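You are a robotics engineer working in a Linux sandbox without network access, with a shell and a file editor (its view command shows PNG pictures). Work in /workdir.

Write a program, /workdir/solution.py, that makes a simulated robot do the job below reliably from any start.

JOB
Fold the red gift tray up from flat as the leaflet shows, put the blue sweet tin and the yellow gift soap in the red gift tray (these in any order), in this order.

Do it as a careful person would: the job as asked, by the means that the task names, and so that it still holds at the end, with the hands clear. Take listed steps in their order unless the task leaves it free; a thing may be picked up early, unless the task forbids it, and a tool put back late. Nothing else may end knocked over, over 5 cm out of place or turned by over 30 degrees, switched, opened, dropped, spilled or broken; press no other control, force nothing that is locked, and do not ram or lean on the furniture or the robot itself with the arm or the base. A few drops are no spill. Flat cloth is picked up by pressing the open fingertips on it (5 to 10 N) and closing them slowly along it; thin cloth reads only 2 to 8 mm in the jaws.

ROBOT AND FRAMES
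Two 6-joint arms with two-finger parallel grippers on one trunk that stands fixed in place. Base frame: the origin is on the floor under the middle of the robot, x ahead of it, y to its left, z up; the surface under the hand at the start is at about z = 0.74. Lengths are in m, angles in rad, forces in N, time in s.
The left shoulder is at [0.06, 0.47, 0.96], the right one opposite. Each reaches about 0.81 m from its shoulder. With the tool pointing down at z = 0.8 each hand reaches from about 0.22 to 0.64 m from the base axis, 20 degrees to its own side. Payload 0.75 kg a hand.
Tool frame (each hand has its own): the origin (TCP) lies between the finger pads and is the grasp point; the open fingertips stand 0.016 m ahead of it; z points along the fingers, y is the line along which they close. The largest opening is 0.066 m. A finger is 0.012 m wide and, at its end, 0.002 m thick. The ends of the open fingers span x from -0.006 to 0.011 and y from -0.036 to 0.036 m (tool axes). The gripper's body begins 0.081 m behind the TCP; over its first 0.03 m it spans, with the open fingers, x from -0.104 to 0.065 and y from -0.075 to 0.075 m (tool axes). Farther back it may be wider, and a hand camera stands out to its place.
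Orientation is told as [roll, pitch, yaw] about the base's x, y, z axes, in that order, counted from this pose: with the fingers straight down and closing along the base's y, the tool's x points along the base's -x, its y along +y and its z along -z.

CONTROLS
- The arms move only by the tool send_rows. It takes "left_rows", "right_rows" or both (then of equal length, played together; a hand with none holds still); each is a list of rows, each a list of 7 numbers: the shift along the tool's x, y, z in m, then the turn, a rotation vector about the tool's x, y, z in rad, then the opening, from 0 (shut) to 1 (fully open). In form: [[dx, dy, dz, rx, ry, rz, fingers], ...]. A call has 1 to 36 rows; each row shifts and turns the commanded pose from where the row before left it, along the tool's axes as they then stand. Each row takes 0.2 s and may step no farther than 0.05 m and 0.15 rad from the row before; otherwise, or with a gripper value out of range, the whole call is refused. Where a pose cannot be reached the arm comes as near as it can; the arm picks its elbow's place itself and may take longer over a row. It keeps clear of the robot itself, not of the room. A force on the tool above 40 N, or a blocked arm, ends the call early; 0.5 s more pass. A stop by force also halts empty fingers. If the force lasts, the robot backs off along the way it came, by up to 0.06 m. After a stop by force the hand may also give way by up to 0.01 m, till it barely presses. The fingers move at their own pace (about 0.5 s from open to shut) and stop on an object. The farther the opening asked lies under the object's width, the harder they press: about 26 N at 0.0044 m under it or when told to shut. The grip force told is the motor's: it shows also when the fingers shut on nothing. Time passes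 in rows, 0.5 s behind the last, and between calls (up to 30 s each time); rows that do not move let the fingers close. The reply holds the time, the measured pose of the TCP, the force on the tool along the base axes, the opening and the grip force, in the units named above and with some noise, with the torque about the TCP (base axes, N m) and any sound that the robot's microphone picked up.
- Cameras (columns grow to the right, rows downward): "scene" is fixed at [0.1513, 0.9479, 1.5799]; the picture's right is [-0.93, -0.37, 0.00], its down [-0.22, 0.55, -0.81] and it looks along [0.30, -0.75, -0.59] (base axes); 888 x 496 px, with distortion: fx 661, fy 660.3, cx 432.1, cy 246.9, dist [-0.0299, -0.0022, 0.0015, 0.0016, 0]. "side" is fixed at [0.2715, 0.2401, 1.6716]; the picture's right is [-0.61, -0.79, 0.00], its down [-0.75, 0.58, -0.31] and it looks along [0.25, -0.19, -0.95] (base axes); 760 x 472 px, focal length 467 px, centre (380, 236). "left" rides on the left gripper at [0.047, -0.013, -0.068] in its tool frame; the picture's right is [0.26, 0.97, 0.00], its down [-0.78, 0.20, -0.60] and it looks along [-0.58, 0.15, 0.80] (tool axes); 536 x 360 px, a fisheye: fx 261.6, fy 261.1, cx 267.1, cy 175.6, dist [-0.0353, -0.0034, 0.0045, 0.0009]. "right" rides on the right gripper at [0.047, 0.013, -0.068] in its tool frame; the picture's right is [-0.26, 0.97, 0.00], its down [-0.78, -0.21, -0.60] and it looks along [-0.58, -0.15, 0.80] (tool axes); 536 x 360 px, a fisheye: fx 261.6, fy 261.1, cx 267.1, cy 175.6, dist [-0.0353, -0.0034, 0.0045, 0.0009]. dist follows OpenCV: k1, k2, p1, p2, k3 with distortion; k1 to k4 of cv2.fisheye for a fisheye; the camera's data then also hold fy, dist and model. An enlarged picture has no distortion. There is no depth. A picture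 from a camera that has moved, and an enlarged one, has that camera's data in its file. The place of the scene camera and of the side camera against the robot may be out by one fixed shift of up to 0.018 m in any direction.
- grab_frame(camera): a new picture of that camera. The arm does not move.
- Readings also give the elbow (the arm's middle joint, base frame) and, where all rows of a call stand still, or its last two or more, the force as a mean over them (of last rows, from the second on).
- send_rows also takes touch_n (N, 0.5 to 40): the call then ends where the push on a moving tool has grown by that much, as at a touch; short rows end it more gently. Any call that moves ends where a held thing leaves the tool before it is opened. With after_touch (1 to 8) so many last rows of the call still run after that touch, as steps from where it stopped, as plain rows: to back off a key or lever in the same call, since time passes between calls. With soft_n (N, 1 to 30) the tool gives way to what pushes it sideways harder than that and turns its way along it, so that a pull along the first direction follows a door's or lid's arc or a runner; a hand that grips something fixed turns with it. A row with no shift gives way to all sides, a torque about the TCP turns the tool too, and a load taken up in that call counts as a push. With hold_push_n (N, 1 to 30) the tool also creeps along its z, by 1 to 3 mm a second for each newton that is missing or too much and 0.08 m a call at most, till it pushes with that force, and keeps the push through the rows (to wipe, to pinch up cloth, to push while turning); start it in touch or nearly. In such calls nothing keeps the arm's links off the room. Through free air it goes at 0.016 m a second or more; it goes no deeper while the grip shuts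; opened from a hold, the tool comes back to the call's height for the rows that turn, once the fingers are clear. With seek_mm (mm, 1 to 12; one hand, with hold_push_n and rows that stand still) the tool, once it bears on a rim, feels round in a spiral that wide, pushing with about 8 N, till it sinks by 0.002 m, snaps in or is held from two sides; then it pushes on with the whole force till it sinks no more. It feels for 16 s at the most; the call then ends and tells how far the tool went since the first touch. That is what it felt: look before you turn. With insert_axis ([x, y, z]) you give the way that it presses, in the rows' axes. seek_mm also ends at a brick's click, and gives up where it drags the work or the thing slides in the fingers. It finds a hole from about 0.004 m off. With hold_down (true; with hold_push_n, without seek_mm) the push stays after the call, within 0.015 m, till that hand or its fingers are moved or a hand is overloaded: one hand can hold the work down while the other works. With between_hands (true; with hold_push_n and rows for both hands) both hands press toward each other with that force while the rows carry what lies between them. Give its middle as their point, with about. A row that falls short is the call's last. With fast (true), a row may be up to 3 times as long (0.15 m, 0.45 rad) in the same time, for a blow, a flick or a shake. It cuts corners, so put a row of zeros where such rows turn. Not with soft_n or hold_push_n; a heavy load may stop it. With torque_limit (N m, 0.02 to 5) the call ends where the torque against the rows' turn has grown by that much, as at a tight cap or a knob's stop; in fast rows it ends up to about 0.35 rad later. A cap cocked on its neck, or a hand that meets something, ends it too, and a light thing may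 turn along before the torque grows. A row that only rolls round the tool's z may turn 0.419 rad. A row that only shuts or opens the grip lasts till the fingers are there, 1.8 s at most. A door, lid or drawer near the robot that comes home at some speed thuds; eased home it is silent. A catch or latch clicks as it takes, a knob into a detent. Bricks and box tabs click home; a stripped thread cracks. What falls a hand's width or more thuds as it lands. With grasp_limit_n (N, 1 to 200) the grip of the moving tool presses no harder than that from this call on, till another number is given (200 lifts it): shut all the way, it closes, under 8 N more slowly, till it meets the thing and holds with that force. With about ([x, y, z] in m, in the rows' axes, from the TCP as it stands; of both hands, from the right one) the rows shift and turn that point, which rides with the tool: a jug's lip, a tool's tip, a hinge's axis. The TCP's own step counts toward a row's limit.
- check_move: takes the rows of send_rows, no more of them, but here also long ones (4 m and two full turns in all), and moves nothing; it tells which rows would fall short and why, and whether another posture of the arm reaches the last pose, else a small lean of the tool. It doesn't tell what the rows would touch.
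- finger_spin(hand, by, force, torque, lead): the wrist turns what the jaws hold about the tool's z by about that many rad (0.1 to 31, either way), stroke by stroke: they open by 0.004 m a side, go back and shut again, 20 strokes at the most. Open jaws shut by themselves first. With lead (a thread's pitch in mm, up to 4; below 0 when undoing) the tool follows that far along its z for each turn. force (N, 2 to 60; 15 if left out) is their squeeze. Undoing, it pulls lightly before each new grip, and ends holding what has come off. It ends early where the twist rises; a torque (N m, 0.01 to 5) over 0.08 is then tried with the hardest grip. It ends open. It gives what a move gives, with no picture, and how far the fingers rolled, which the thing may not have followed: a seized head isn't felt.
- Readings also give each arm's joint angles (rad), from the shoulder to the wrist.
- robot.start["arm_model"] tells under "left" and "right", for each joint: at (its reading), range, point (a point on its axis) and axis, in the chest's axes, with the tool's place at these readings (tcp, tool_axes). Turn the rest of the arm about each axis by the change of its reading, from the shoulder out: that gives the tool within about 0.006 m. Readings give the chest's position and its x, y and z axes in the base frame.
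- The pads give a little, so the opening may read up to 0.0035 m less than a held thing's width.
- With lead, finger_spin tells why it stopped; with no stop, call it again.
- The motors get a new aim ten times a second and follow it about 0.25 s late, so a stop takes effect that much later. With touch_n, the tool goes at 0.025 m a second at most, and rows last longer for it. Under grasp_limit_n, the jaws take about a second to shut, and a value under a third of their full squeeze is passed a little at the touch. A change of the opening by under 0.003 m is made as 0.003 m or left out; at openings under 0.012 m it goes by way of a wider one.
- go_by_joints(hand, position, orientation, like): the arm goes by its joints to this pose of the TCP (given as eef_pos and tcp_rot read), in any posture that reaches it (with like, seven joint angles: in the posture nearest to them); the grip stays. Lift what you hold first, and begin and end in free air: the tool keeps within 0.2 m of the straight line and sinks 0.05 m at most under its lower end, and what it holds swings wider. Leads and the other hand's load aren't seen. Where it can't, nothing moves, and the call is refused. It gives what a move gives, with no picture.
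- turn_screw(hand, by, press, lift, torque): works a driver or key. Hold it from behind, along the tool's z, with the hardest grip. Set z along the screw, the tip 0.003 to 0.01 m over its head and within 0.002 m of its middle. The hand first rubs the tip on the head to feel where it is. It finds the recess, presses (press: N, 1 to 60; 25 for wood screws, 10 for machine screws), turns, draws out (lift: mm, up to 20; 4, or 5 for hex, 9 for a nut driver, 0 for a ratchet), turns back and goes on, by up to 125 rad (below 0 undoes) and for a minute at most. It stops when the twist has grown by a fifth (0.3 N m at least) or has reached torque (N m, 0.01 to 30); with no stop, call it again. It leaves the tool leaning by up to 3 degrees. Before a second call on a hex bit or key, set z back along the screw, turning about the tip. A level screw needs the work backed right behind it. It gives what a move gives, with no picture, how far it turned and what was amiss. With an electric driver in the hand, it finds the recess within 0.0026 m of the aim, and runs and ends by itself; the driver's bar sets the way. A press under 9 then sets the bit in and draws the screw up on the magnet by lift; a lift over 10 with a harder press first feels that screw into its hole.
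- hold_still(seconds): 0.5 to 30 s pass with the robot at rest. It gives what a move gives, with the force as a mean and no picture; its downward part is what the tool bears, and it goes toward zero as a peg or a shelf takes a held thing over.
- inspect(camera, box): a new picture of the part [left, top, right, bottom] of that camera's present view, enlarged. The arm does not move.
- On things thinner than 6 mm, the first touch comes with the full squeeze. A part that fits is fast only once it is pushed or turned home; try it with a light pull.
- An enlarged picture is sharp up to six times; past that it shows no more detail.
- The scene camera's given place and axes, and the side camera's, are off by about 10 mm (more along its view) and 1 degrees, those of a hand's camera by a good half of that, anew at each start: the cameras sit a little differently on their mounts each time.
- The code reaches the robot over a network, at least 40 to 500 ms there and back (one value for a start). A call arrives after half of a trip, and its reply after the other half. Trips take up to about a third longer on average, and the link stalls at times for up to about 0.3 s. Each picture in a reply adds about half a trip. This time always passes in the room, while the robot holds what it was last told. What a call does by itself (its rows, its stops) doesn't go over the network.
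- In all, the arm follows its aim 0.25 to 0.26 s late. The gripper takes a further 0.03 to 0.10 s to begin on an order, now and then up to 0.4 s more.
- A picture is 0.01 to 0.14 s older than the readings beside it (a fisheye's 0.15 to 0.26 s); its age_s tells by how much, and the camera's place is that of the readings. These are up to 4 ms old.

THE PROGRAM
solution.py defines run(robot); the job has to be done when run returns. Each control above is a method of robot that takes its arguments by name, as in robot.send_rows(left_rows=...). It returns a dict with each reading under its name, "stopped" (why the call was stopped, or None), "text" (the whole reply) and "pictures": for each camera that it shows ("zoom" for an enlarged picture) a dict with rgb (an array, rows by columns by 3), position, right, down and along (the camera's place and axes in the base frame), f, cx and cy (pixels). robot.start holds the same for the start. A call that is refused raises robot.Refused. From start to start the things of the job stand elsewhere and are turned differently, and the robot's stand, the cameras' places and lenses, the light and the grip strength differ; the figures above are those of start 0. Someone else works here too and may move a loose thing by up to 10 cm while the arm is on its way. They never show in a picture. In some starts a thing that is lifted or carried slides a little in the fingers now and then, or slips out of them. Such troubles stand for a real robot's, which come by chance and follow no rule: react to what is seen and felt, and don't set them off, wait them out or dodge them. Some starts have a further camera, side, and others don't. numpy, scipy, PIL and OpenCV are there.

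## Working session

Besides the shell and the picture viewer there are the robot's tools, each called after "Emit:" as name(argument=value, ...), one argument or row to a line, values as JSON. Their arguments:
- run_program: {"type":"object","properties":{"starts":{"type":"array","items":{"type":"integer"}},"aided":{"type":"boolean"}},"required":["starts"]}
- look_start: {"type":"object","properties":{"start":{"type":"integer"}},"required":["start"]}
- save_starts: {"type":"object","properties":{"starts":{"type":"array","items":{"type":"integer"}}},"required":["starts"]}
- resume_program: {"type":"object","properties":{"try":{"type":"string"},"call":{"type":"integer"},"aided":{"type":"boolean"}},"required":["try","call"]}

Start 0 reads:
time_s: 0.0
left_eef_pos: [0.3149, 0.162, 1.065]
left_tcp_rot: [0.007, 0.007, 0.0]
left_contact_force: [0.5, 0.4, 0.4]
left_torque: [-0.02, -0.02, 0.01]
left_gripper_width: 0.066
left_gripper_force: 0.0
left_joint angles: [0.88, 0.145, 0.0, 1.37, 0.002, 1.637, 0.878]
left_elbow: [0.125, 0.391, 1.248]
right_eef_pos: [0.3415, -0.0932, 1.0264]
right_tcp_rot: [-0.012, 0.007, 0.002]
right_contact_force: [0.3, -0.4, 0.0]
right_torque: [-0.02, -0.03, 0.01]
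right_gripper_width: 0.066
right_gripper_force: 0.1
right_joint angles: [0.93, 0.407, 0.0, 1.117, 0.0, 1.632, 0.927]
right_elbow: [0.1641, -0.331, 1.2121]
chest position: [-0.0, -0.0001, 0.96]
chest axes: [[1.0, 0.0, 0.0], [0.0, 1.0, 0.0], [0.0, 0.0, 1.0]]
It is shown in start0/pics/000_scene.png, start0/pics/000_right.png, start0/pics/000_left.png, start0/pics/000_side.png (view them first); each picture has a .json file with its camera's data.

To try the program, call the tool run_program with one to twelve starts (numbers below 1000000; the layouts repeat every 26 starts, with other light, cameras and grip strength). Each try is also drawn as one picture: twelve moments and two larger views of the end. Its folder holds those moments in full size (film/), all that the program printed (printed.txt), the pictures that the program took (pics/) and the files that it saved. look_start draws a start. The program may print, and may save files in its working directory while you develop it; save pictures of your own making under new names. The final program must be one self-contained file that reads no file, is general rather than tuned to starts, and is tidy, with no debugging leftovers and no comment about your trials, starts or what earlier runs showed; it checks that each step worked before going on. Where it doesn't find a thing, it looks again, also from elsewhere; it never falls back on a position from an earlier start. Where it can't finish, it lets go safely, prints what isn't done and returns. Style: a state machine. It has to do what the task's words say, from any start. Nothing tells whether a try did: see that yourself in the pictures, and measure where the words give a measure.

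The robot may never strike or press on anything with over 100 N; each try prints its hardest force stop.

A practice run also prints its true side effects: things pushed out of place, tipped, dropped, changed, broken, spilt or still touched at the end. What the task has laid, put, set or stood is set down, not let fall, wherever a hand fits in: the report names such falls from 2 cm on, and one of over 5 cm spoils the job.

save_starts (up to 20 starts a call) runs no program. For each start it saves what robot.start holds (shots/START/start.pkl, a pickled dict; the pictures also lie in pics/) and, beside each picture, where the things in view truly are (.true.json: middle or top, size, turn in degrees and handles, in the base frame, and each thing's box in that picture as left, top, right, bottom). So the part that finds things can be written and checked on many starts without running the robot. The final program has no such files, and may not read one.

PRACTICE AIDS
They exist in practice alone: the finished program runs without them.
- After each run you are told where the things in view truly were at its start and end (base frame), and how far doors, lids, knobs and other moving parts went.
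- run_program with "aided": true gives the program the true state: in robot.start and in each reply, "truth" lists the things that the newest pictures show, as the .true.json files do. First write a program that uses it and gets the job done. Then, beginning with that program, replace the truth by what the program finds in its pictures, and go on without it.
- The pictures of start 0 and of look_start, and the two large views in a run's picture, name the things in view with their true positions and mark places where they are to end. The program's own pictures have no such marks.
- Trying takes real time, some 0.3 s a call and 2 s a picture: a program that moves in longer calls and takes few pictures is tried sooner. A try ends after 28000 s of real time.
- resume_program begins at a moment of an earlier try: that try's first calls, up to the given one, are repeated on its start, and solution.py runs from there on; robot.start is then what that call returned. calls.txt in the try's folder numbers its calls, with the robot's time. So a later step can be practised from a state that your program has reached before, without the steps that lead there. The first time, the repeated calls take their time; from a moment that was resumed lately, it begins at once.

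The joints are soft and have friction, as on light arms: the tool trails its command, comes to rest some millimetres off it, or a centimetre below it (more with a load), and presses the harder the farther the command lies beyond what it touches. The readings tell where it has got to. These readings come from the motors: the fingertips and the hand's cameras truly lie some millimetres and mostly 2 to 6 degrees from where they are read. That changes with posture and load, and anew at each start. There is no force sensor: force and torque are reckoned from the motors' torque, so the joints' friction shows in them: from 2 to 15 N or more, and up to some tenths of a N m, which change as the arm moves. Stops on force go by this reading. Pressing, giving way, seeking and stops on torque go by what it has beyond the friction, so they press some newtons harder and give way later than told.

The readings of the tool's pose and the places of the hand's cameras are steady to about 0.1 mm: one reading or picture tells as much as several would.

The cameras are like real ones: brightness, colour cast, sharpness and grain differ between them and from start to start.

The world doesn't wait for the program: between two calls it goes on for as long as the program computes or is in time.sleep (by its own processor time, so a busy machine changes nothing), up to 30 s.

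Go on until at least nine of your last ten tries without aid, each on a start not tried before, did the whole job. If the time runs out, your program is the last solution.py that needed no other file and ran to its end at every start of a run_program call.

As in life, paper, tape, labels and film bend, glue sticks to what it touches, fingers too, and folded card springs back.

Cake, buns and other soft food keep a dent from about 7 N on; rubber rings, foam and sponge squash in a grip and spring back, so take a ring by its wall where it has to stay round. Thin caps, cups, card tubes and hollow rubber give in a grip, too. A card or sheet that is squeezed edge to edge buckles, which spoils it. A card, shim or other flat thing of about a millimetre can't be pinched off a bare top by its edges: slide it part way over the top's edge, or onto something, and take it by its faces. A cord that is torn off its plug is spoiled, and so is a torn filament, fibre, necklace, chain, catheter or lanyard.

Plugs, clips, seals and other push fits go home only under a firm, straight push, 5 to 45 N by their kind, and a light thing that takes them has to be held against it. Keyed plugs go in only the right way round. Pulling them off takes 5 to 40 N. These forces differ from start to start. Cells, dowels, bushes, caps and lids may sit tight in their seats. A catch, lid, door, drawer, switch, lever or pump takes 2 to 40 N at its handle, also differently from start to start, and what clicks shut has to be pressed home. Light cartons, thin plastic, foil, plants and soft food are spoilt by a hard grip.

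```bash
cd /workdir; ls -laR . | head -50; for f in start0/pics/*.json; do echo $f; cat $f; echo; done; nproc; free -g; python3 -V
```

```text
.:
total 16
drwxr-xr-x  4 agent agent 4096 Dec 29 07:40 .
drwxr-xr-x 22 root  root  4096 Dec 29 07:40 ..
drwxr-xr-x  2 agent agent 4096 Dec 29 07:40 pics
drwxr-xr-x  3 agent agent 4096 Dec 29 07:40 start0

./pics:
total 8
drwxr-xr-x 2 agent agent 4096 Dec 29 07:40 .
drwxr-xr-x 4 agent agent 4096 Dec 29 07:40 ..

./start0:
total 12
drwxr-xr-x 3 agent agent 4096 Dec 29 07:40 .
drwxr-xr-x 4 agent agent 4096 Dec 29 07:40 ..
drwxr-xr-x 2 agent agent 4096 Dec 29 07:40 pics

./start0/pics:
total 1676
drwxr-xr-x 2 agent agent   4096 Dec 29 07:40 .
drwxr-xr-x 3 agent agent   4096 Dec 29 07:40 ..
-rw-r--r-- 1 agent agent    274 Jan  1  1970 000_left.json
-rw-r--r-- 1 agent agent 292281 Jan  1  1970 000_left.png
-rw-r--r-- 1 agent agent    275 Jan  1  1970 000_right.json
-rw-r--r-- 1 agent agent 260358 Jan  1  1970 000_right.png
-rw-r--r-- 1 agent agent    277 Jan  1  1970 000_scene.json
-rw-r--r-- 1 agent agent 629189 Jan  1  1970 000_scene.png
-rw-r--r-- 1 agent agent    197 Jan  1  1970 000_side.json
-rw-r--r-- 1 agent agent 502575 Jan  1  1970 000_side.png
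start0/pics/000_left.json
{"position": [0.2678, 0.1491, 1.1328], "right": [-0.2561, 0.9666, 0.0098], "down": [0.7792, 0.2004, 0.5938], "along": [0.572, 0.1596, -0.8045], "f": 261.6, "cx": 267.1, "cy": 175.6, "fy": 261.1, "dist": [-0.0353, -0.0034, 0.0045, 0.0009], "model": "fisheye", "age_s": 0.243}
start0/pics/000_right.json
{"position": [0.2946, -0.0791, 1.0946], "right": [0.2545, 0.967, -0.0121], "down": [0.7798, -0.1978, 0.594], "along": [0.572, -0.1605, -0.8044], "f": 261.6, "cx": 267.1, "cy": 175.6, "fy": 261.1, "dist": [-0.0353, -0.0034, 0.0045, 0.0009], "model": "fisheye", "age_s": 0.214}
start0/pics/000_scene.json
{"position": [0.1513, 0.9479, 1.5799], "right": [-0.9291, -0.3699, 0.0], "down": [-0.2189, 0.5497, -0.8062], "along": [0.2982, -0.749, -0.5917], "f": 661.0, "cx": 432.1, "cy": 246.9, "fy": 660.3, "dist": [-0.0299, -0.0022, 0.0015, 0.0016, 0], "model": "radial", "age_s": 0.034}
start0/pics/000_side.json
{"position": [0.2715, 0.2401, 1.6716], "right": [-0.607, -0.7947, 0.0], "down": [-0.7545, 0.5763, -0.314], "along": [0.2495, -0.1906, -0.9494], "f": 467.4, "cx": 380.0, "cy": 236.0, "age_s": 0.024}
2
               total        used        free      shared  buff/cache   available
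Mem:               3           0           3           0           0           3
Swap:              0           0           0
Python 3.13.15
```

View /workdir/start0/pics/000_scene.png

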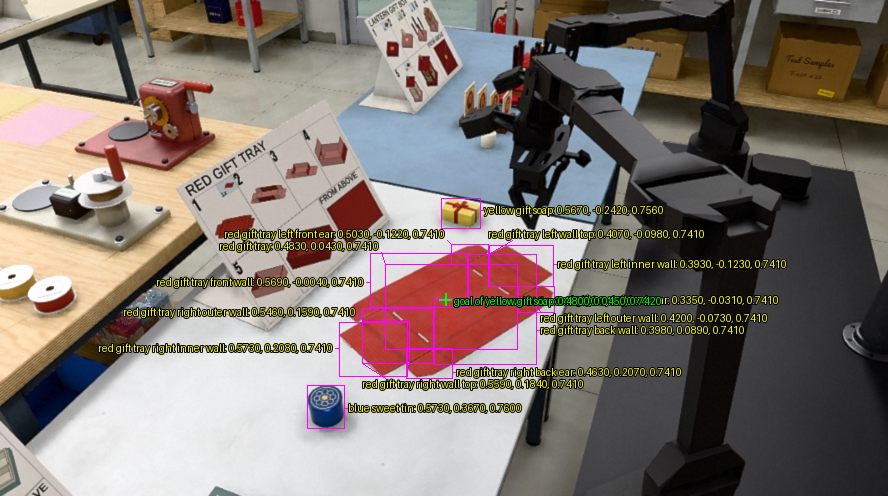

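View /workdir/start0/pics/000_right.png

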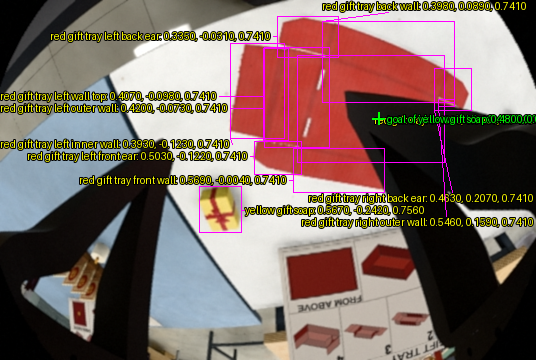

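View /workdir/start0/pics/000_left.png

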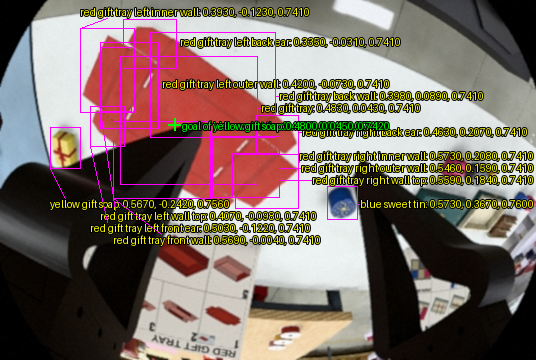

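View /workdir/start0/pics/000_side.png

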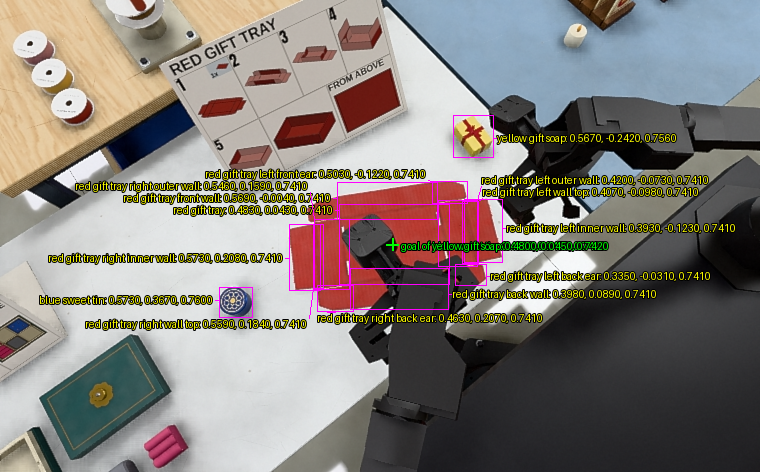

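Emit:
save_starts(
  starts=[0,1,2,3,4,5,6,7,8,9,10,11,12,13,14,15,16,17,18,19],
)

```text
shots/0: start.pkl, pics/000_scene.true.json, pics/000_right.true.json, pics/000_left.true.json, pics/000_side.true.json
shots/1: start.pkl, pics/000_scene.true.json, pics/000_right.true.json, pics/000_left.true.json, pics/000_side.true.json
shots/2: start.pkl, pics/000_scene.true.json, pics/000_right.true.json, pics/000_left.true.json, pics/000_side.true.json
shots/3: start.pkl, pics/000_scene.true.json, pics/000_right.true.json, pics/000_left.true.json, pics/000_side.true.json
shots/4: start.pkl, pics/000_scene.true.json, pics/000_right.true.json, pics/000_left.true.json, pics/000_side.true.json
shots/5: start.pkl, pics/000_scene.true.json, pics/000_right.true.json, pics/000_left.true.json, pics/000_side.true.json
shots/6: start.pkl, pics/000_scene.true.json, pics/000_right.true.json, pics/000_left.true.json, pics/000_side.true.json
shots/7: start.pkl, pics/000_scene.true.json, pics/000_right.true.json, pics/000_left.true.json, pics/000_side.true.json
shots/8: start.pkl, pics/000_scene.true.json, pics/000_right.true.json, pics/000_left.true.json, pics/000_side.true.json
shots/9: start.pkl, pics/000_scene.true.json, pics/000_right.true.json, pics/000_left.true.json, pics/000_side.true.json
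shots/10: start.pkl, pics/000_scene.true.json, pics/000_right.true.json, pics/000_left.true.json, pics/000_side.true.json
shots/11: start.pkl, pics/000_scene.true.json, pics/000_right.true.json, pics/000_left.true.json, pics/000_side.true.json
shots/12: start.pkl, pics/000_scene.true.json, pics/000_right.true.json, pics/000_left.true.json, pics/000_side.true.json
shots/13: start.pkl, pics/000_scene.true.json, pics/000_right.true.json, pics/000_left.true.json, pics/000_side.true.json
shots/14: start.pkl, pics/000_scene.true.json, pics/000_right.true.json, pics/000_left.true.json, pics/000_side.true.json
shots/15: start.pkl, pics/000_scene.true.json, pics/000_right.true.json, pics/000_left.true.json, pics/000_side.true.json
shots/16: start.pkl, pics/000_scene.true.json, pics/000_right.true.json, pics/000_left.true.json, pics/000_side.true.json
shots/17: start.pkl, pics/000_scene.true.json, pics/000_right.true.json, pics/000_left.true.json, pics/000_side.true.json
shots/18: start.pkl, pics/000_scene.true.json, pics/000_right.true.json, pics/000_left.true.json, pics/000_side.true.json
shots/19: start.pkl, pics/000_scene.true.json, pics/000_right.true.json, pics/000_left.true.json, pics/000_side.true.json
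```

Emit:
save_starts(
  starts=[20,21,22,23,24,25],
)

```text
shots/20: start.pkl, pics/000_scene.true.json, pics/000_right.true.json, pics/000_left.true.json, pics/000_side.true.json
shots/21: start.pkl, pics/000_scene.true.json, pics/000_right.true.json, pics/000_left.true.json, pics/000_side.true.json
shots/22: start.pkl, pics/000_scene.true.json, pics/000_right.true.json, pics/000_left.true.json, pics/000_side.true.json
shots/23: start.pkl, pics/000_scene.true.json, pics/000_right.true.json, pics/000_left.true.json, pics/000_side.true.json
shots/24: start.pkl, pics/000_scene.true.json, pics/000_right.true.json, pics/000_left.true.json, pics/000_side.true.json
shots/25: start.pkl, pics/000_scene.true.json, pics/000_right.true.json, pics/000_left.true.json, pics/000_side.true.json
```

```bash
cd /workdir; ls -la shots/0 shots/0/pics; cat shots/0/pics/000_scene.true.json; python3 -c "
import pickle,numpy as np
d=pickle.load(open('shots/0/start.pkl','rb'))
for k,v in d.items():
    if k=='pictures':
        for c,p in v.items(): print(c,{a:(b.shape if a=='rgb' else b) for a,b in p.items()})
    else: print(k,repr(v))
"; pip list 2>/dev/null
```

```text
shots/0:
total 3492
drwxr-xr-x  3 agent agent    4096 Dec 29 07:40 .
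drwxr-xr-x 28 agent agent    4096 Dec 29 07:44 ..
drwxr-xr-x  2 agent agent    4096 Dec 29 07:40 pics
-rw-r--r--  1 agent agent 3560625 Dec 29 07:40 start.pkl

shots/0/pics:
total 1628
drwxr-xr-x 2 agent agent   4096 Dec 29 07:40 .
drwxr-xr-x 3 agent agent   4096 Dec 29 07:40 ..
-rw-r--r-- 1 agent agent    274 Jan  1  1970 000_left.json
-rw-r--r-- 1 agent agent 269093 Jan  1  1970 000_left.png
-rw-r--r-- 1 agent agent   3239 Jan  1  1970 000_left.true.json
-rw-r--r-- 1 agent agent    275 Jan  1  1970 000_right.json
-rw-r--r-- 1 agent agent 243583 Jan  1  1970 000_right.png
-rw-r--r-- 1 agent agent   3154 Jan  1  1970 000_right.true.json
-rw-r--r-- 1 agent agent    277 Jan  1  1970 000_scene.json
-rw-r--r-- 1 agent agent 617270 Jan  1  1970 000_scene.png
-rw-r--r-- 1 agent agent   3250 Jan  1  1970 000_scene.true.json
-rw-r--r-- 1 agent agent    197 Jan  1  1970 000_side.json
-rw-r--r-- 1 agent agent 488967 Jan  1  1970 000_side.png
-rw-r--r-- 1 agent agent   3250 Jan  1  1970 000_side.true.json
{"time_s": 0.0, "things": [{"name": "red gift tray", "centre": [0.483, 0.043, 0.741], "size": [0.211, 0.142, 0.002], "yaw": 62.0, "tilt": 0, "foot_top_z": [0.74, 0.742], "box": [385, 264, 517, 349]}, {"name": "blue sweet tin", "centre": [0.573, 0.367, 0.76], "size": [0.054, 0.054, 0.04], "yaw": 164.0, "tilt": 0, "foot_top_z": [0.74, 0.78], "box": [307, 385, 344, 428]}, {"name": "red gift tray inside", "top": [0.48, 0.045, 0.742], "size": [0.172, 0.116], "yaw": 62.0}, {"name": "yellow gift soap", "centre": [0.567, -0.242, 0.756], "size": [0.075, 0.05, 0.032], "yaw": -6.0, "tilt": 0, "foot_top_z": [0.74, 0.772], "box": [441, 198, 480, 228]}, {"name": "red gift tray left inner wall", "centre": [0.393, -0.123, 0.741], "handles": [[0.385, -0.138, 0.741]], "moves": "turns", "axis": [-0.88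, 0.48, 0.0], "pivot": [0.406, -0.1, 0.741], "now": 0.0, "shut_open": [90.0, 0.0], "box": [489, 245, 553, 286]}, {"name": "red gift tray left back ear", "centre": [0.335, -0.031, 0.741], "handles": [[0.325, -0.056, 0.741]], "moves": "turns", "axis": [-0.88, 0.48, 0.0], "pivot": [0.348, -0.002, 0.741], "now": 0.0, "shut_open": [90.0, 0.0], "box": [518, 286, 554, 312]}, {"name": "red gift tray left wall top", "centre": [0.407, -0.098, 0.741], "moves": "turns", "axis": [-0.88, 0.48, 0.0], "pivot": [0.408, -0.096, 0.741], "now": 0.0, "shut_open": [90.0, 0.0], "box": [488, 254, 536, 286]}, {"name": "red gift tray left outer wall", "centre": [0.42, -0.073, 0.741], "moves": "turns", "axis": [-0.88, 0.48, 0.0], "pivot": [0.433, -0.05, 0.741], "now": 0.0, "shut_open": [90.0, 0.0], "box": [468, 254, 536, 298]}, {"name": "red gift tray left front ear", "centre": [0.503, -0.122, 0.741], "handles": [[0.486, -0.144, 0.741]], "moves": "turns", "axis": [-0.88, 0.48, 0.0], "pivot": [0.52, -0.095, 0.741], "now": 0.0, "shut_open": [90.0, 0.0], "box": [451, 244, 488, 264]}, {"name": "red gift tray back wall", "centre": [0.398, 0.089, 0.741], "moves": "turns", "axis": [0.48, 0.88, 0.0], "pivot": [0.421, 0.077, 0.741], "now": 0.0, "shut_open": [90.0, 0.0], "box": [434, 298, 536, 364]}, {"name": "red gift tray right back ear", "centre": [0.463, 0.207, 0.741], "handles": [[0.48, 0.229, 0.741]], "moves": "turns", "axis": [0.88, -0.48, 0.0], "pivot": [0.447, 0.18, 0.741], "now": 0.0, "shut_open": [90.0, 0.0], "box": [406, 348, 452, 378]}, {"name": "red gift tray front wall", "centre": [0.569, -0.004, 0.741], "moves": "turns", "axis": [-0.48, -0.88, 0.0], "pivot": [0.546, 0.009, 0.741], "now": 0.0, "shut_open": [90.0, 0.0], "box": [370, 253, 467, 307]}, {"name": "red gift tray right outer wall", "centre":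 [0.546, 0.159, 0.741], "moves": "turns", "axis": [0.88, -0.48, 0.0], "pivot": [0.534, 0.136, 0.741], "now": 0.0, "shut_open": [90.0, 0.0], "box": [362, 308, 433, 363]}, {"name": "red gift tray right wall top", "centre": [0.559, 0.184, 0.741], "moves": "turns", "axis": [0.88, -0.48, 0.0], "pivot": [0.558, 0.181, 0.741], "now": 0.0, "shut_open": [90.0, 0.0], "box": [362, 321, 409, 363]}, {"name": "red gift tray right inner wall", "centre": [0.573, 0.208, 0.741], "handles": [[0.581, 0.224, 0.741]], "moves": "turns", "axis": [0.88, -0.48, 0.0], "pivot": [0.561, 0.186, 0.741], "now": 0.0, "shut_open": [90.0, 0.0], "box": [339, 322, 407, 376]}]}stopped None
text 'time_s: 0.0\nleft_eef_pos: [0.3149, 0.162, 1.065]\nleft_tcp_rot: [0.007, 0.007, 0.0]\nleft_contact_force: [0.5, 0.4, 0.4]\nleft_torque: [-0.02, -0.02, 0.01]\nleft_gripper_width: 0.066\nleft_gripper_force: 0.0\nleft_joint angles: [0.88, 0.145, 0.0, 1.37, 0.002, 1.637, 0.878]\nleft_elbow: [0.125, 0.391, 1.248]\nright_eef_pos: [0.3415, -0.0932, 1.0264]\nright_tcp_rot: [-0.012, 0.007, 0.002]\nright_contact_force: [0.3, -0.4, 0.0]\nright_torque: [-0.02, -0.03, 0.01]\nright_gripper_width: 0.066\nright_gripper_force: 0.1\nright_joint angles: [0.93, 0.407, 0.0, 1.117, 0.0, 1.632, 0.927]\nright_elbow: [0.1641, -0.331, 1.2121]\nchest position: [-0.0, -0.0001, 0.96]\nchest axes: [[1.0, 0.0, 0.0], [0.0, 1.0, 0.0], [0.0, 0.0, 1.0]]'
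time_s 0.0
left_eef_pos [0.3149, 0.162, 1.065]
left_tcp_rot [0.007, 0.007, 0.0]
left_contact_force [0.5, 0.4, 0.4]
left_torque [-0.02, -0.02, 0.01]
left_gripper_width 0.066
left_gripper_force 0.0
left_joint angles [0.88, 0.145, 0.0, 1.37, 0.002, 1.637, 0.878]
left_elbow [0.125, 0.391, 1.248]
right_eef_pos [0.3415, -0.0932, 1.0264]
right_tcp_rot [-0.012, 0.007, 0.002]
right_contact_force [0.3, -0.4, 0.0]
right_torque [-0.02, -0.03, 0.01]
right_gripper_width 0.066
right_gripper_force 0.1
right_joint angles [0.93, 0.407, 0.0, 1.117, 0.0, 1.632, 0.927]
right_elbow [0.1641, -0.331, 1.2121]
chest position [-0.0, -0.0001, 0.96]
chest axes [[1.0, 0.0, 0.0], [0.0, 1.0, 0.0], [0.0, 0.0, 1.0]]
scene {'position': array([0.1513, 0.9479, 1.5799]), 'right': array([-0.9291, -0.3699,  0.    ]), 'down': array([-0.2189,  0.5497, -0.8062]), 'along': array([ 0.2982, -0.749 , -0.5917]), 'f': 661.0, 'cx': 432.1, 'cy': 246.9, 'fy': 660.3, 'dist': array([-0.0299, -0.0022,  0.0015,  0.0016,  0.    ]), 'model': 'radial', 'age_s': 0.034, 'rgb': (496, 888, 3)}
right {'position': array([ 0.2946, -0.0791,  1.0946]), 'right': array([ 0.2545,  0.967 , -0.0121]), 'down': array([ 0.7798, -0.1978,  0.594 ]), 'along': array([ 0.572 , -0.1605, -0.8044]), 'f': 261.6, 'cx': 267.1, 'cy': 175.6, 'fy': 261.1, 'dist': array([-0.0353, -0.0034,  0.0045,  0.0009]), 'model': 'fisheye', 'age_s': 0.214, 'rgb': (360, 536, 3)}
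left {'position': array([0.2678, 0.1491, 1.1328]), 'right': array([-0.2561,  0.9666,  0.0098]), 'down': array([0.7792, 0.2004, 0.5938]), 'along': array([ 0.572 ,  0.1596, -0.8045]), 'f': 261.6, 'cx': 267.1, 'cy': 175.6, 'fy': 261.1, 'dist': array([-0.0353, -0.0034,  0.0045,  0.0009]), 'model': 'fisheye', 'age_s': 0.243, 'rgb': (360, 536, 3)}
side {'position': array([0.2715, 0.2401, 1.6716]), 'right': array([-0.607 , -0.7947,  0.    ]), 'down': array([-0.7545,  0.5763, -0.314 ]), 'along': array([ 0.2495, -0.1906, -0.9494]), 'f': 467.4, 'cx': 380.0, 'cy': 236.0, 'age_s': 0.024, 'rgb': (472, 760, 3)}
arm_model {'left': {'at': [0.87912, 0.14521, 0.00017, 1.37078, 0.00122, 1.63642, 0.8779], 'range': [[-3.05433, 3.05433], [-1.81514, 1.22173], [0.0, 0.0], [0.03491, 3.10669], [-3.05433, 3.05433], [-1.8326, 2.19911], [-3.05433, 3.05433]], 'point': [[0.06, 0.47, -0.048], [0.06, 0.47, 0.0], [0.06, 0.47, 0.0], [0.1253, 0.3912, 0.2882], [0.2526, 0.2374, 0.2992], [0.3163, 0.1605, 0.3047], [0.3155, 0.1613, 0.1999]], 'axis': [[0.0, 0.0, -1.0], [0.7702, 0.6378, 0.0], [0.0, 0.0, 0.0], [0.7702, 0.6378, 0.0], [-0.6369, 0.769, -0.0548], [0.7702, 0.6378, -0.0012], [0.0079, -0.0076, 0.9999]], 'slides': [False, False, False, False, False, False, False], 'tcp': [0.3148, 0.162, 0.1049], 'tool_axes': [[-1.0, 0.0006, 0.0071], [0.0006, 1.0, 0.0076], [-0.0071, 0.0076, -0.9999]]}, 'right': {'at': [0.92956, 0.40736, 0.0, 1.11649, -0.0007, 1.63223, 0.92747], 'range': [[-3.05433, 3.05433], [-1.81514, 1.22173], [0.0, 0.0], [0.03491, 3.10669], [-3.05433, 3.05433], [-1.8326, 2.19911], [-3.05433, 3.05433]], 'point': [[0.06, -0.47, -0.0481], [0.06, -0.47, 0.0], [0.06, -0.47, 0.0], [0.1638, -0.331, 0.2519], [0.2833, -0.1709, 0.2613], [0.3431, -0.0908, 0.266], [0.3422, -0.0921, 0.1612]], 'axis': [[0.0, 0.0, 1.0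], [-0.8013, 0.5982, 0.0], [0.0, 0.0, 0.0], [-0.8013, 0.5982, 0.0], [0.5976, 0.8004, 0.047], [-0.8013, 0.5983, -0.0006], [-0.0081, -0.0119, -0.9999]], 'slides': [False, False, False, False, False, False, False], 'tcp': [0.3415, -0.0932, 0.0662], 'tool_axes': [[-1.0, -0.0012, 0.0073], [-0.0013, 0.9999, -0.0119], [-0.0073, -0.0119, -0.9999]]}}
```

```bash
cd /workdir; python3 -c "
import json,pickle,numpy as np
for s in range(26):
    t=json.load(open(f'shots/{s}/pics/000_scene.true.json'))['things']
    d=pickle.load(open(f'shots/{s}/start.pkl','rb'))
    print(s, list(d['pictures'].keys()), 'sh',d['arm_model']['left']['point'][1],d['arm_model']['right']['point'][1],d['chest position'], d['left_eef_pos'], d['right_eef_pos'], d['pictures']['scene']['position'])
    for x in t:
        if 'size' in x: print('    ',x['name'],x.get('centre',x.get('top')),x['size'],x['yaw'])
"
python3 -c "
from PIL import Image
im=Image.open('shots/0/pics/000_side.png').crop((150,0,520,330)).resize((1480,1320),Image.LANCZOS); im.save('pics/a.png')
ims=[Image.open(f'shots/{s}/pics/000_scene.png').resize((592,331)) for s in range(26)]
for k in range(3):
    W=Image.new('RGB',(592*3,331*3))
    for i,m in enumerate(ims[9*k:9*k+9]): W.paste(m,(592*(i%3),331*(i//3)))
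    W.save(f'pics/m{k}.png')
"
```

```text
0 ['scene', 'right', 'left', 'side'] sh [0.06, 0.47, 0.0] [0.06, -0.47, 0.0] [-0.0, -0.0001, 0.96] [0.3149, 0.162, 1.065] [0.3415, -0.0932, 1.0264] [0.1513 0.9479 1.5799]
     red gift tray [0.483, 0.043, 0.741] [0.211, 0.142, 0.002] 62.0
     blue sweet tin [0.573, 0.367, 0.76] [0.054, 0.054, 0.04] 164.0
     red gift tray inside [0.48, 0.045, 0.742] [0.172, 0.116] 62.0
     yellow gift soap [0.567, -0.242, 0.756] [0.075, 0.05, 0.032] -6.0
1 ['scene', 'right', 'left', 'side'] sh [0.06, 0.47, 0.0] [0.06, -0.47, 0.0] [0.0, 0.0, 0.96] [0.4862, 0.3352, 0.9755] [0.3494, -0.0552, 1.0127] [ 0.2521 -0.5792  1.3896]
     red gift tray [0.446, 0.099, 0.741] [0.211, 0.142, 0.002] 52.0
     blue sweet tin [0.534, 0.347, 0.76] [0.054, 0.054, 0.04] -130.0
     red gift tray inside [0.443, 0.101, 0.742] [0.172, 0.116] 52.0
     yellow gift soap [0.546, -0.254, 0.756] [0.075, 0.05, 0.032] -120.0
2 ['scene', 'right', 'left', 'side'] sh [0.06, 0.47, 0.0] [0.06, -0.47, 0.0] [-0.0001, -0.0001, 0.9599] [0.3187, 0.155, 1.0533] [0.3359, -0.1098, 0.9774] [0.0081 0.7598 1.3712]
     red gift tray [0.494, -0.047, 0.741] [0.211, 0.142, 0.002] -66.0
     blue sweet tin [0.491, 0.455, 0.76] [0.054, 0.054, 0.04] -33.0
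     red gift tray inside [0.497, -0.045, 0.742] [0.172, 0.116] -66.0
     yellow gift soap [0.352, -0.235, 0.756] [0.075, 0.05, 0.032] 67.0
3 ['scene', 'right', 'left', 'side'] sh [0.06, 0.47, 0.0] [0.06, -0.47, 0.0] [0.0, 0.0001, 0.9601] [0.3307, 0.1272, 1.0337] [0.424, -0.236, 1.0026] [0.3778 0.7032 1.3295]
     red gift tray [0.461, 0.009, 0.741] [0.211, 0.142, 0.002] 65.0
     blue sweet tin [0.555, 0.299, 0.76] [0.054, 0.054, 0.04] 159.0
     red gift tray inside [0.458, 0.011, 0.742] [0.172, 0.116] 65.0
     yellow gift soap [0.382, -0.34, 0.756] [0.075, 0.05, 0.032] -49.0
4 ['scene', 'right', 'left', 'side'] sh [0.06, 0.47, 0.0] [0.06, -0.47, 0.0] [-0.0, -0.0001, 0.96] [0.3761, 0.183, 1.0022] [0.329, -0.1323, 1.0589] [ 0.1793 -0.6632  1.3569]
     red gift tray [0.444, -0.026, 0.741] [0.211, 0.142, 0.002] -85.0
     blue sweet tin [0.352, 0.346, 0.76] [0.054, 0.054, 0.04] 5.0
     red gift tray inside [0.448, -0.025, 0.742] [0.172, 0.116] -85.0
     yellow gift soap [0.5, -0.3, 0.756] [0.075, 0.05, 0.032] 172.0
5 ['scene', 'right', 'left', 'side'] sh [0.06, 0.47, 0.0] [0.06, -0.47, 0.0] [0.0002, -0.0, 0.9601] [0.3454, 0.2364, 1.0269] [0.351, -0.0449, 0.9926] [ 0.2355 -0.7351  1.7579]
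     red gift tray [0.389, 0.203, 0.741] [0.211, 0.142, 0.002] 93.0
     blue sweet tin [0.663, 0.253, 0.76] [0.054, 0.054, 0.04] 23.0
     red gift tray inside [0.385, 0.203, 0.742] [0.172, 0.116] 93.0
     yellow gift soap [0.488, -0.236, 0.756] [0.075, 0.05, 0.032] 95.0
6 ['scene', 'right', 'left', 'side'] sh [0.06, 0.47, 0.0] [0.06, -0.47, 0.0] [0.0001, -0.0001, 0.9601] [0.327, 0.1362, 0.9886] [0.4216, -0.7615, 1.0153] [-0.0934 -0.6173  1.7406]
     red gift tray [0.441, 0.051, 0.741] [0.211, 0.142, 0.002] -99.0
     blue sweet tin [0.336, 0.292, 0.76] [0.054, 0.054, 0.04] 19.0
     red gift tray inside [0.445, 0.05, 0.742] [0.172, 0.116] -99.0
     yellow gift soap [0.6, -0.286, 0.756] [0.075, 0.05, 0.032] 18.0
     lantern panel [0.559, -0.79, 0.796] [0.081, 0.003, 0.097] -90.0
     lantern panel [0.596, -0.79, 0.796] [0.081, 0.003, 0.097] -90.0
     lantern panel [0.633, -0.79, 0.796] [0.081, 0.003, 0.097] -90.0
     battery candle [0.57, -0.66, 0.768] [0.041, 0.041, 0.056] -90.0
     panel rack [0.615, -0.79, 0.752] [0.1, 0.139, 0.024] -90.0
7 ['scene', 'right', 'left', 'side'] sh [0.06, 0.47, 0.0] [0.06, -0.47, 0.0] [0.0, -0.0001, 0.9598] [0.3127, 0.7296, 0.9901] [0.3313, -0.1255, 1.016] [0.4074 1.0481 1.3859]
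     red gift tray [0.448, 0.026, 0.741] [0.211, 0.142, 0.002] 64.0
     blue sweet tin [0.605, 0.329, 0.76] [0.054, 0.054, 0.04] -43.0
     red gift tray inside [0.444, 0.028, 0.742] [0.172, 0.116] 64.0
     yellow gift soap [0.438, -0.288, 0.756] [0.075, 0.05, 0.032] 120.0
     watch pillow [0.43, 0.595, 0.758] [0.05, 0.05, 0.037] -90.0
     ring pad [0.43, 0.505, 0.758] [0.05, 0.05, 0.037] -90.0
     teal box lid [0.575, 0.55, 0.763] [0.187, 0.131, 0.047] -90.0
8 ['scene', 'right', 'left', 'side'] sh [0.06, 0.47, 0.0] [0.06, -0.47, 0.0] [0.0002, 0.0, 0.9599] [0.321, 0.7233, 1.0409] [0.3316, -0.7111, 1.0185] [-0.2456  0.5952  1.6435]
     red gift tray [0.419, 0.028, 0.741] [0.211, 0.142, 0.002] 112.0
     blue sweet tin [0.679, 0.221, 0.76] [0.054, 0.054, 0.04] 138.0
     red gift tray inside [0.416, 0.026, 0.742] [0.172, 0.116] 112.0
     yellow gift soap [0.561, -0.246, 0.756] [0.075, 0.05, 0.032] -50.0
     watch pillow [0.43, 0.695, 0.758] [0.05, 0.05, 0.037] -90.0
     ring pad [0.43, 0.605, 0.758] [0.05, 0.05, 0.037] -90.0
     lantern panel [0.609, -0.74, 0.796] [0.081, 0.003, 0.097] -90.0
     lantern panel [0.646, -0.74, 0.796] [0.081, 0.003, 0.097] -90.0
     teal box lid [0.575, 0.65, 0.763] [0.187, 0.131, 0.047] -90.0
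     battery candle [0.62, -0.61, 0.768] [0.041, 0.041, 0.056] -90.0
     lantern panel [0.683, -0.74, 0.796] [0.081, 0.003, 0.097] -90.0
     panel rack [0.665, -0.74, 0.752] [0.1, 0.139, 0.024] -90.0
9 ['scene', 'right', 'left', 'side'] sh [0.06, 0.47, 0.0] [0.06, -0.47, 0.0] [-0.0, -0.0, 0.9601] [0.361, 0.2112, 0.9902] [0.4161, -0.7658, 0.9408] [ 0.1125 -0.9129  1.5978]
     red gift tray [0.512, 0.01, 0.741] [0.211, 0.142, 0.002] 97.0
     blue sweet tin [0.377, 0.364, 0.76] [0.054, 0.054, 0.04] -96.0
     red gift tray inside [0.508, 0.009, 0.742] [0.172, 0.116] 97.0
     yellow gift soap [0.574, -0.252, 0.756] [0.075, 0.05, 0.032] -165.0
     lantern panel [0.559, -0.84, 0.796] [0.081, 0.003, 0.097] -90.0
     lantern panel [0.596, -0.84, 0.796] [0.081, 0.003, 0.097] -90.0
     battery candle [0.57, -0.71, 0.768] [0.041, 0.041, 0.056] -90.0
     lantern panel [0.633, -0.84, 0.796] [0.081, 0.003, 0.097] -90.0
     panel rack [0.615, -0.84, 0.752] [0.1, 0.139, 0.024] -90.0
     ring pad [0.38, 0.505, 0.758] [0.05, 0.05, 0.037] -90.0
10 ['scene', 'right', 'left', 'side'] sh [0.06, 0.47, 0.0] [0.06, -0.47, 0.0] [-0.0001, -0.0001, 0.9601] [0.3649, 0.2048, 0.9697] [0.3299, -0.711, 0.9769] [ 0.2831 -0.7872  1.6474]
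     red gift tray [0.468, 0.002, 0.741] [0.211, 0.142, 0.002] -63.0
     blue sweet tin [0.47, 0.285, 0.76] [0.054, 0.054, 0.04] 39.0
     red gift tray inside [0.471, 0.004, 0.742] [0.172, 0.116] -63.0
     yellow gift soap [0.65, -0.247, 0.756] [0.075, 0.05, 0.032] -147.0
     lantern panel [0.609, -0.74, 0.796] [0.081, 0.003, 0.097] -90.0
     lantern panel [0.646, -0.74, 0.796] [0.081, 0.003, 0.097] -90.0
     battery candle [0.62, -0.61, 0.768] [0.041, 0.041, 0.056] -90.0
     lantern panel [0.683, -0.74, 0.796] [0.081, 0.003, 0.097] -90.0
     panel rack [0.665, -0.74, 0.752] [0.1, 0.139, 0.024] -90.0
11 ['scene', 'right', 'left', 'side'] sh [0.06, 0.47, 0.0] [0.06, -0.47, 0.0] [0.0002, 0.0, 0.96] [0.3096, 0.1722, 1.062] [0.3383, -0.1039, 0.9839] [ 0.2033 -0.6624  1.3519]
     red gift tray [0.457, 0.044, 0.741] [0.211, 0.142, 0.002] -112.0
     blue sweet tin [0.377, 0.342, 0.76] [0.054, 0.054, 0.04] -78.0
     red gift tray inside [0.46, 0.043, 0.742] [0.172, 0.116] -112.0
     yellow gift soap [0.423, -0.266, 0.756] [0.075, 0.05, 0.032] -122.0
12 ['scene', 'right', 'left', 'side'] sh [0.06, 0.47, 0.0] [0.06, -0.47, 0.0] [-0.0001, 0.0, 0.9599] [0.4245, 0.2468, 1.0174] [0.2771, -0.0857, 1.0583] [-0.0069 -0.8555  1.5016]
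     red gift tray [0.51, 0.026, 0.741] [0.211, 0.142, 0.002] -111.0
     blue sweet tin [0.564, 0.328, 0.76] [0.054, 0.054, 0.04] -2.0
     red gift tray inside [0.514, 0.024, 0.742] [0.172, 0.116] -111.0
     yellow gift soap [0.491, -0.285, 0.756] [0.075, 0.05, 0.032] -112.0
     ring pad [0.38, 0.555, 0.758] [0.05, 0.05, 0.037] -90.0
13 ['scene', 'right', 'left', 'side'] sh [0.06, 0.47, 0.0] [0.06, -0.47, 0.0] [0.0001, -0.0001, 0.96] [0.3266, 0.1364, 1.0242] [0.2653, -0.1172, 1.0747] [ 0.3395 -0.6824  1.35  ]
     red gift tray [0.415, 0.046, 0.741] [0.211, 0.142, 0.002] 86.0
     blue sweet tin [0.499, 0.298, 0.76] [0.054, 0.054, 0.04] 179.0
     red gift tray inside [0.411, 0.046, 0.742] [0.172, 0.116] 86.0
     yellow gift soap [0.445, -0.271, 0.756] [0.075, 0.05, 0.032] 46.0
14 ['scene', 'right', 'left', 'side'] sh [0.06, 0.47, 0.0] [0.06, -0.47, 0.0] [0.0, 0.0001, 0.9599] [0.3342, 0.1157, 0.9775] [0.3168, -0.1585, 1.0605] [ 0.1104 -0.7847  1.7536]
     red gift tray [0.493, -0.024, 0.741] [0.211, 0.142, 0.002] 87.0
     blue sweet tin [0.584, 0.344, 0.76] [0.054, 0.054, 0.04] 151.0
     red gift tray inside [0.489, -0.024, 0.742] [0.172, 0.116] 87.0
     yellow gift soap [0.573, -0.347, 0.756] [0.075, 0.05, 0.032] 106.0
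15 ['scene', 'right', 'left', 'side'] sh [0.06, 0.47, 0.0] [0.06, -0.47, 0.0] [-0.0, 0.0, 0.9598] [0.3397, 0.0996, 0.9967] [0.3711, -0.1932, 1.0035] [-0.2006 -0.3938  1.3678]
     red gift tray [0.423, -0.059, 0.741] [0.211, 0.142, 0.002] 74.0
     blue sweet tin [0.38, 0.304, 0.76] [0.054, 0.054, 0.04] 111.0
     red gift tray inside [0.42, -0.058, 0.742] [0.172, 0.116] 74.0
     yellow gift soap [0.556, -0.272, 0.756] [0.075, 0.05, 0.032] 45.0
16 ['scene', 'right', 'left', 'side'] sh [0.06, 0.47, 0.0] [0.06, -0.47, 0.0] [0.0, -0.0001, 0.96] [0.376, 0.1833, 1.0072] [0.3258, -0.1387, 1.0243] [-0.2528 -0.4643  1.8829]
     red gift tray [0.378, 0.065, 0.741] [0.211, 0.142, 0.002] -79.0
     blue sweet tin [0.32, 0.31, 0.76] [0.054, 0.054, 0.04] 40.0
     red gift tray inside [0.382, 0.066, 0.742] [0.172, 0.116] -79.0
     yellow gift soap [0.533, -0.311, 0.756] [0.075, 0.05, 0.032] -126.0
17 ['scene', 'right', 'left', 'side'] sh [0.06, 0.47, 0.0] [0.06, -0.47, 0.0] [-0.0001, 0.0001, 0.96] [0.3279, 0.7156, 1.0359] [0.3701, -0.1943, 1.0118] [-0.0674  0.9331  1.905 ]
     red gift tray [0.392, -0.025, 0.741] [0.211, 0.142, 0.002] 64.0
     blue sweet tin [0.639, 0.362, 0.76] [0.054, 0.054, 0.04] 29.0
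     red gift tray inside [0.389, -0.023, 0.742] [0.172, 0.116] 64.0
     yellow gift soap [0.583, -0.303, 0.756] [0.075, 0.05, 0.032] -17.0
     watch pillow [0.38, 0.645, 0.758] [0.05, 0.05, 0.037] -90.0
     ring pad [0.38, 0.555, 0.758] [0.05, 0.05, 0.037] -90.0
     teal box lid [0.525, 0.6, 0.763] [0.187, 0.131, 0.047] -90.0
18 ['scene', 'right', 'left', 'side'] sh [0.06, 0.47, 0.0] [0.06, -0.47, 0.0] [0.0, -0.0001, 0.96] [0.3302, 0.1275, 0.9881] [0.316, -0.16, 1.0745] [0.1532 0.6859 1.3514]
     red gift tray [0.496, -0.023, 0.741] [0.211, 0.142, 0.002] -99.0
     blue sweet tin [0.486, 0.326, 0.76] [0.054, 0.054, 0.04] -68.0
     red gift tray inside [0.5, -0.023, 0.742] [0.172, 0.116] -99.0
     yellow gift soap [0.374, -0.319, 0.756] [0.075, 0.05, 0.032] 101.0
19 ['scene', 'right', 'left', 'side'] sh [0.06, 0.47, 0.0] [0.06, -0.47, 0.0] [-0.0, 0.0002, 0.9599] [0.4449, 0.2524, 0.9892] [0.3415, -0.0922, 0.9761] [ 0.7341 -0.5517  1.4065]
     red gift tray [0.443, 0.082, 0.741] [0.211, 0.142, 0.002] -120.0
     blue sweet tin [0.425, 0.378, 0.76] [0.054, 0.054, 0.04] 69.0
     red gift tray inside [0.446, 0.08, 0.742] [0.172, 0.116] -120.0
     yellow gift soap [0.454, -0.305, 0.756] [0.075, 0.05, 0.032] 8.0
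20 ['scene', 'right', 'left', 'side'] sh [0.06, 0.47, 0.0] [0.06, -0.47, 0.0] [-0.0001, 0.0001, 0.9599] [0.2767, 0.0882, 1.0689] [0.3715, -0.1918, 1.0312] [0.0361 1.1832 1.9148]
     red gift tray [0.435, -0.052, 0.741] [0.211, 0.142, 0.002] -108.0
     blue sweet tin [0.473, 0.297, 0.76] [0.054, 0.054, 0.04] 161.0
     red gift tray inside [0.439, -0.053, 0.742] [0.172, 0.116] -108.0
     yellow gift soap [0.55, -0.261, 0.756] [0.075, 0.05, 0.032] 65.0
21 ['scene', 'right', 'left', 'side'] sh [0.06, 0.47, 0.0] [0.06, -0.47, 0.0] [0.0001, 0.0, 0.9598] [0.2775, 0.0845, 1.0687] [0.3682, -0.1981, 1.0163] [0.9265 0.1782 1.5291]
     red gift tray [0.458, -0.027, 0.741] [0.211, 0.142, 0.002] 78.0
     blue sweet tin [0.501, 0.298, 0.76] [0.054, 0.054, 0.04] -115.0
     red gift tray inside [0.454, -0.026, 0.742] [0.172, 0.116] 78.0
     yellow gift soap [0.572, -0.307, 0.756] [0.075, 0.05, 0.032] -117.0
22 ['scene', 'right', 'left', 'side'] sh [0.06, 0.47, 0.0] [0.06, -0.47, 0.0] [-0.0, 0.0001, 0.9599] [0.411, 0.2794, 1.0409] [0.2808, -0.0724, 1.0559] [ 0.1623 -0.5059  1.4959]
     red gift tray [0.43, 0.105, 0.741] [0.211, 0.142, 0.002] 102.0
     blue sweet tin [0.422, 0.409, 0.76] [0.054, 0.054, 0.04] -16.0
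     red gift tray inside [0.426, 0.104, 0.742] [0.172, 0.116] 102.0
     yellow gift soap [0.392, -0.262, 0.756] [0.075, 0.05, 0.032] 162.0
23 ['scene', 'right', 'left', 'side'] sh [0.06, 0.47, 0.0] [0.06, -0.47, 0.0] [0.0002, -0.0, 0.96] [0.3547, 0.2218, 1.0762] [0.3813, -0.1716, 0.9911] [ 0.7863 -0.4399  1.5082]
     red gift tray [0.464, 0.036, 0.741] [0.211, 0.142, 0.002] 103.0
     blue sweet tin [0.606, 0.354, 0.76] [0.054, 0.054, 0.04] 102.0
     red gift tray inside [0.46, 0.035, 0.742] [0.172, 0.116] 103.0
     yellow gift soap [0.452, -0.261, 0.756] [0.075, 0.05, 0.032] -130.0
24 ['scene', 'right', 'left', 'side'] sh [0.06, 0.47, 0.0] [0.06, -0.47, 0.0] [-0.0, 0.0001, 0.9598] [0.3093, 0.174, 1.0689] [0.3233, -0.1435, 1.005] [0.4036 0.9025 1.7309]
     red gift tray [0.432, 0.044, 0.741] [0.211, 0.142, 0.002] 98.0
     blue sweet tin [0.612, 0.344, 0.76] [0.054, 0.054, 0.04] -50.0
     red gift tray inside [0.428, 0.043, 0.742] [0.172, 0.116] 98.0
     yellow gift soap [0.473, -0.312, 0.756] [0.075, 0.05, 0.032] 78.0
25 ['scene', 'right', 'left', 'side'] sh [0.06, 0.47, 0.0] [0.06, -0.47, 0.0] [0.0002, 0.0001, 0.96] [0.2779, 0.084, 1.0591] [0.2692, -0.1074, 1.069] [ 0.4046 -0.7366  1.3284]
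     red gift tray [0.464, -0.035, 0.741] [0.211, 0.142, 0.002] 77.0
     blue sweet tin [0.528, 0.317, 0.76] [0.054, 0.054, 0.04] -15.0
     red gift tray inside [0.461, -0.035, 0.742] [0.172, 0.116] 77.0
     yellow gift soap [0.53, -0.327, 0.756] [0.075, 0.05, 0.032] 93.0
```

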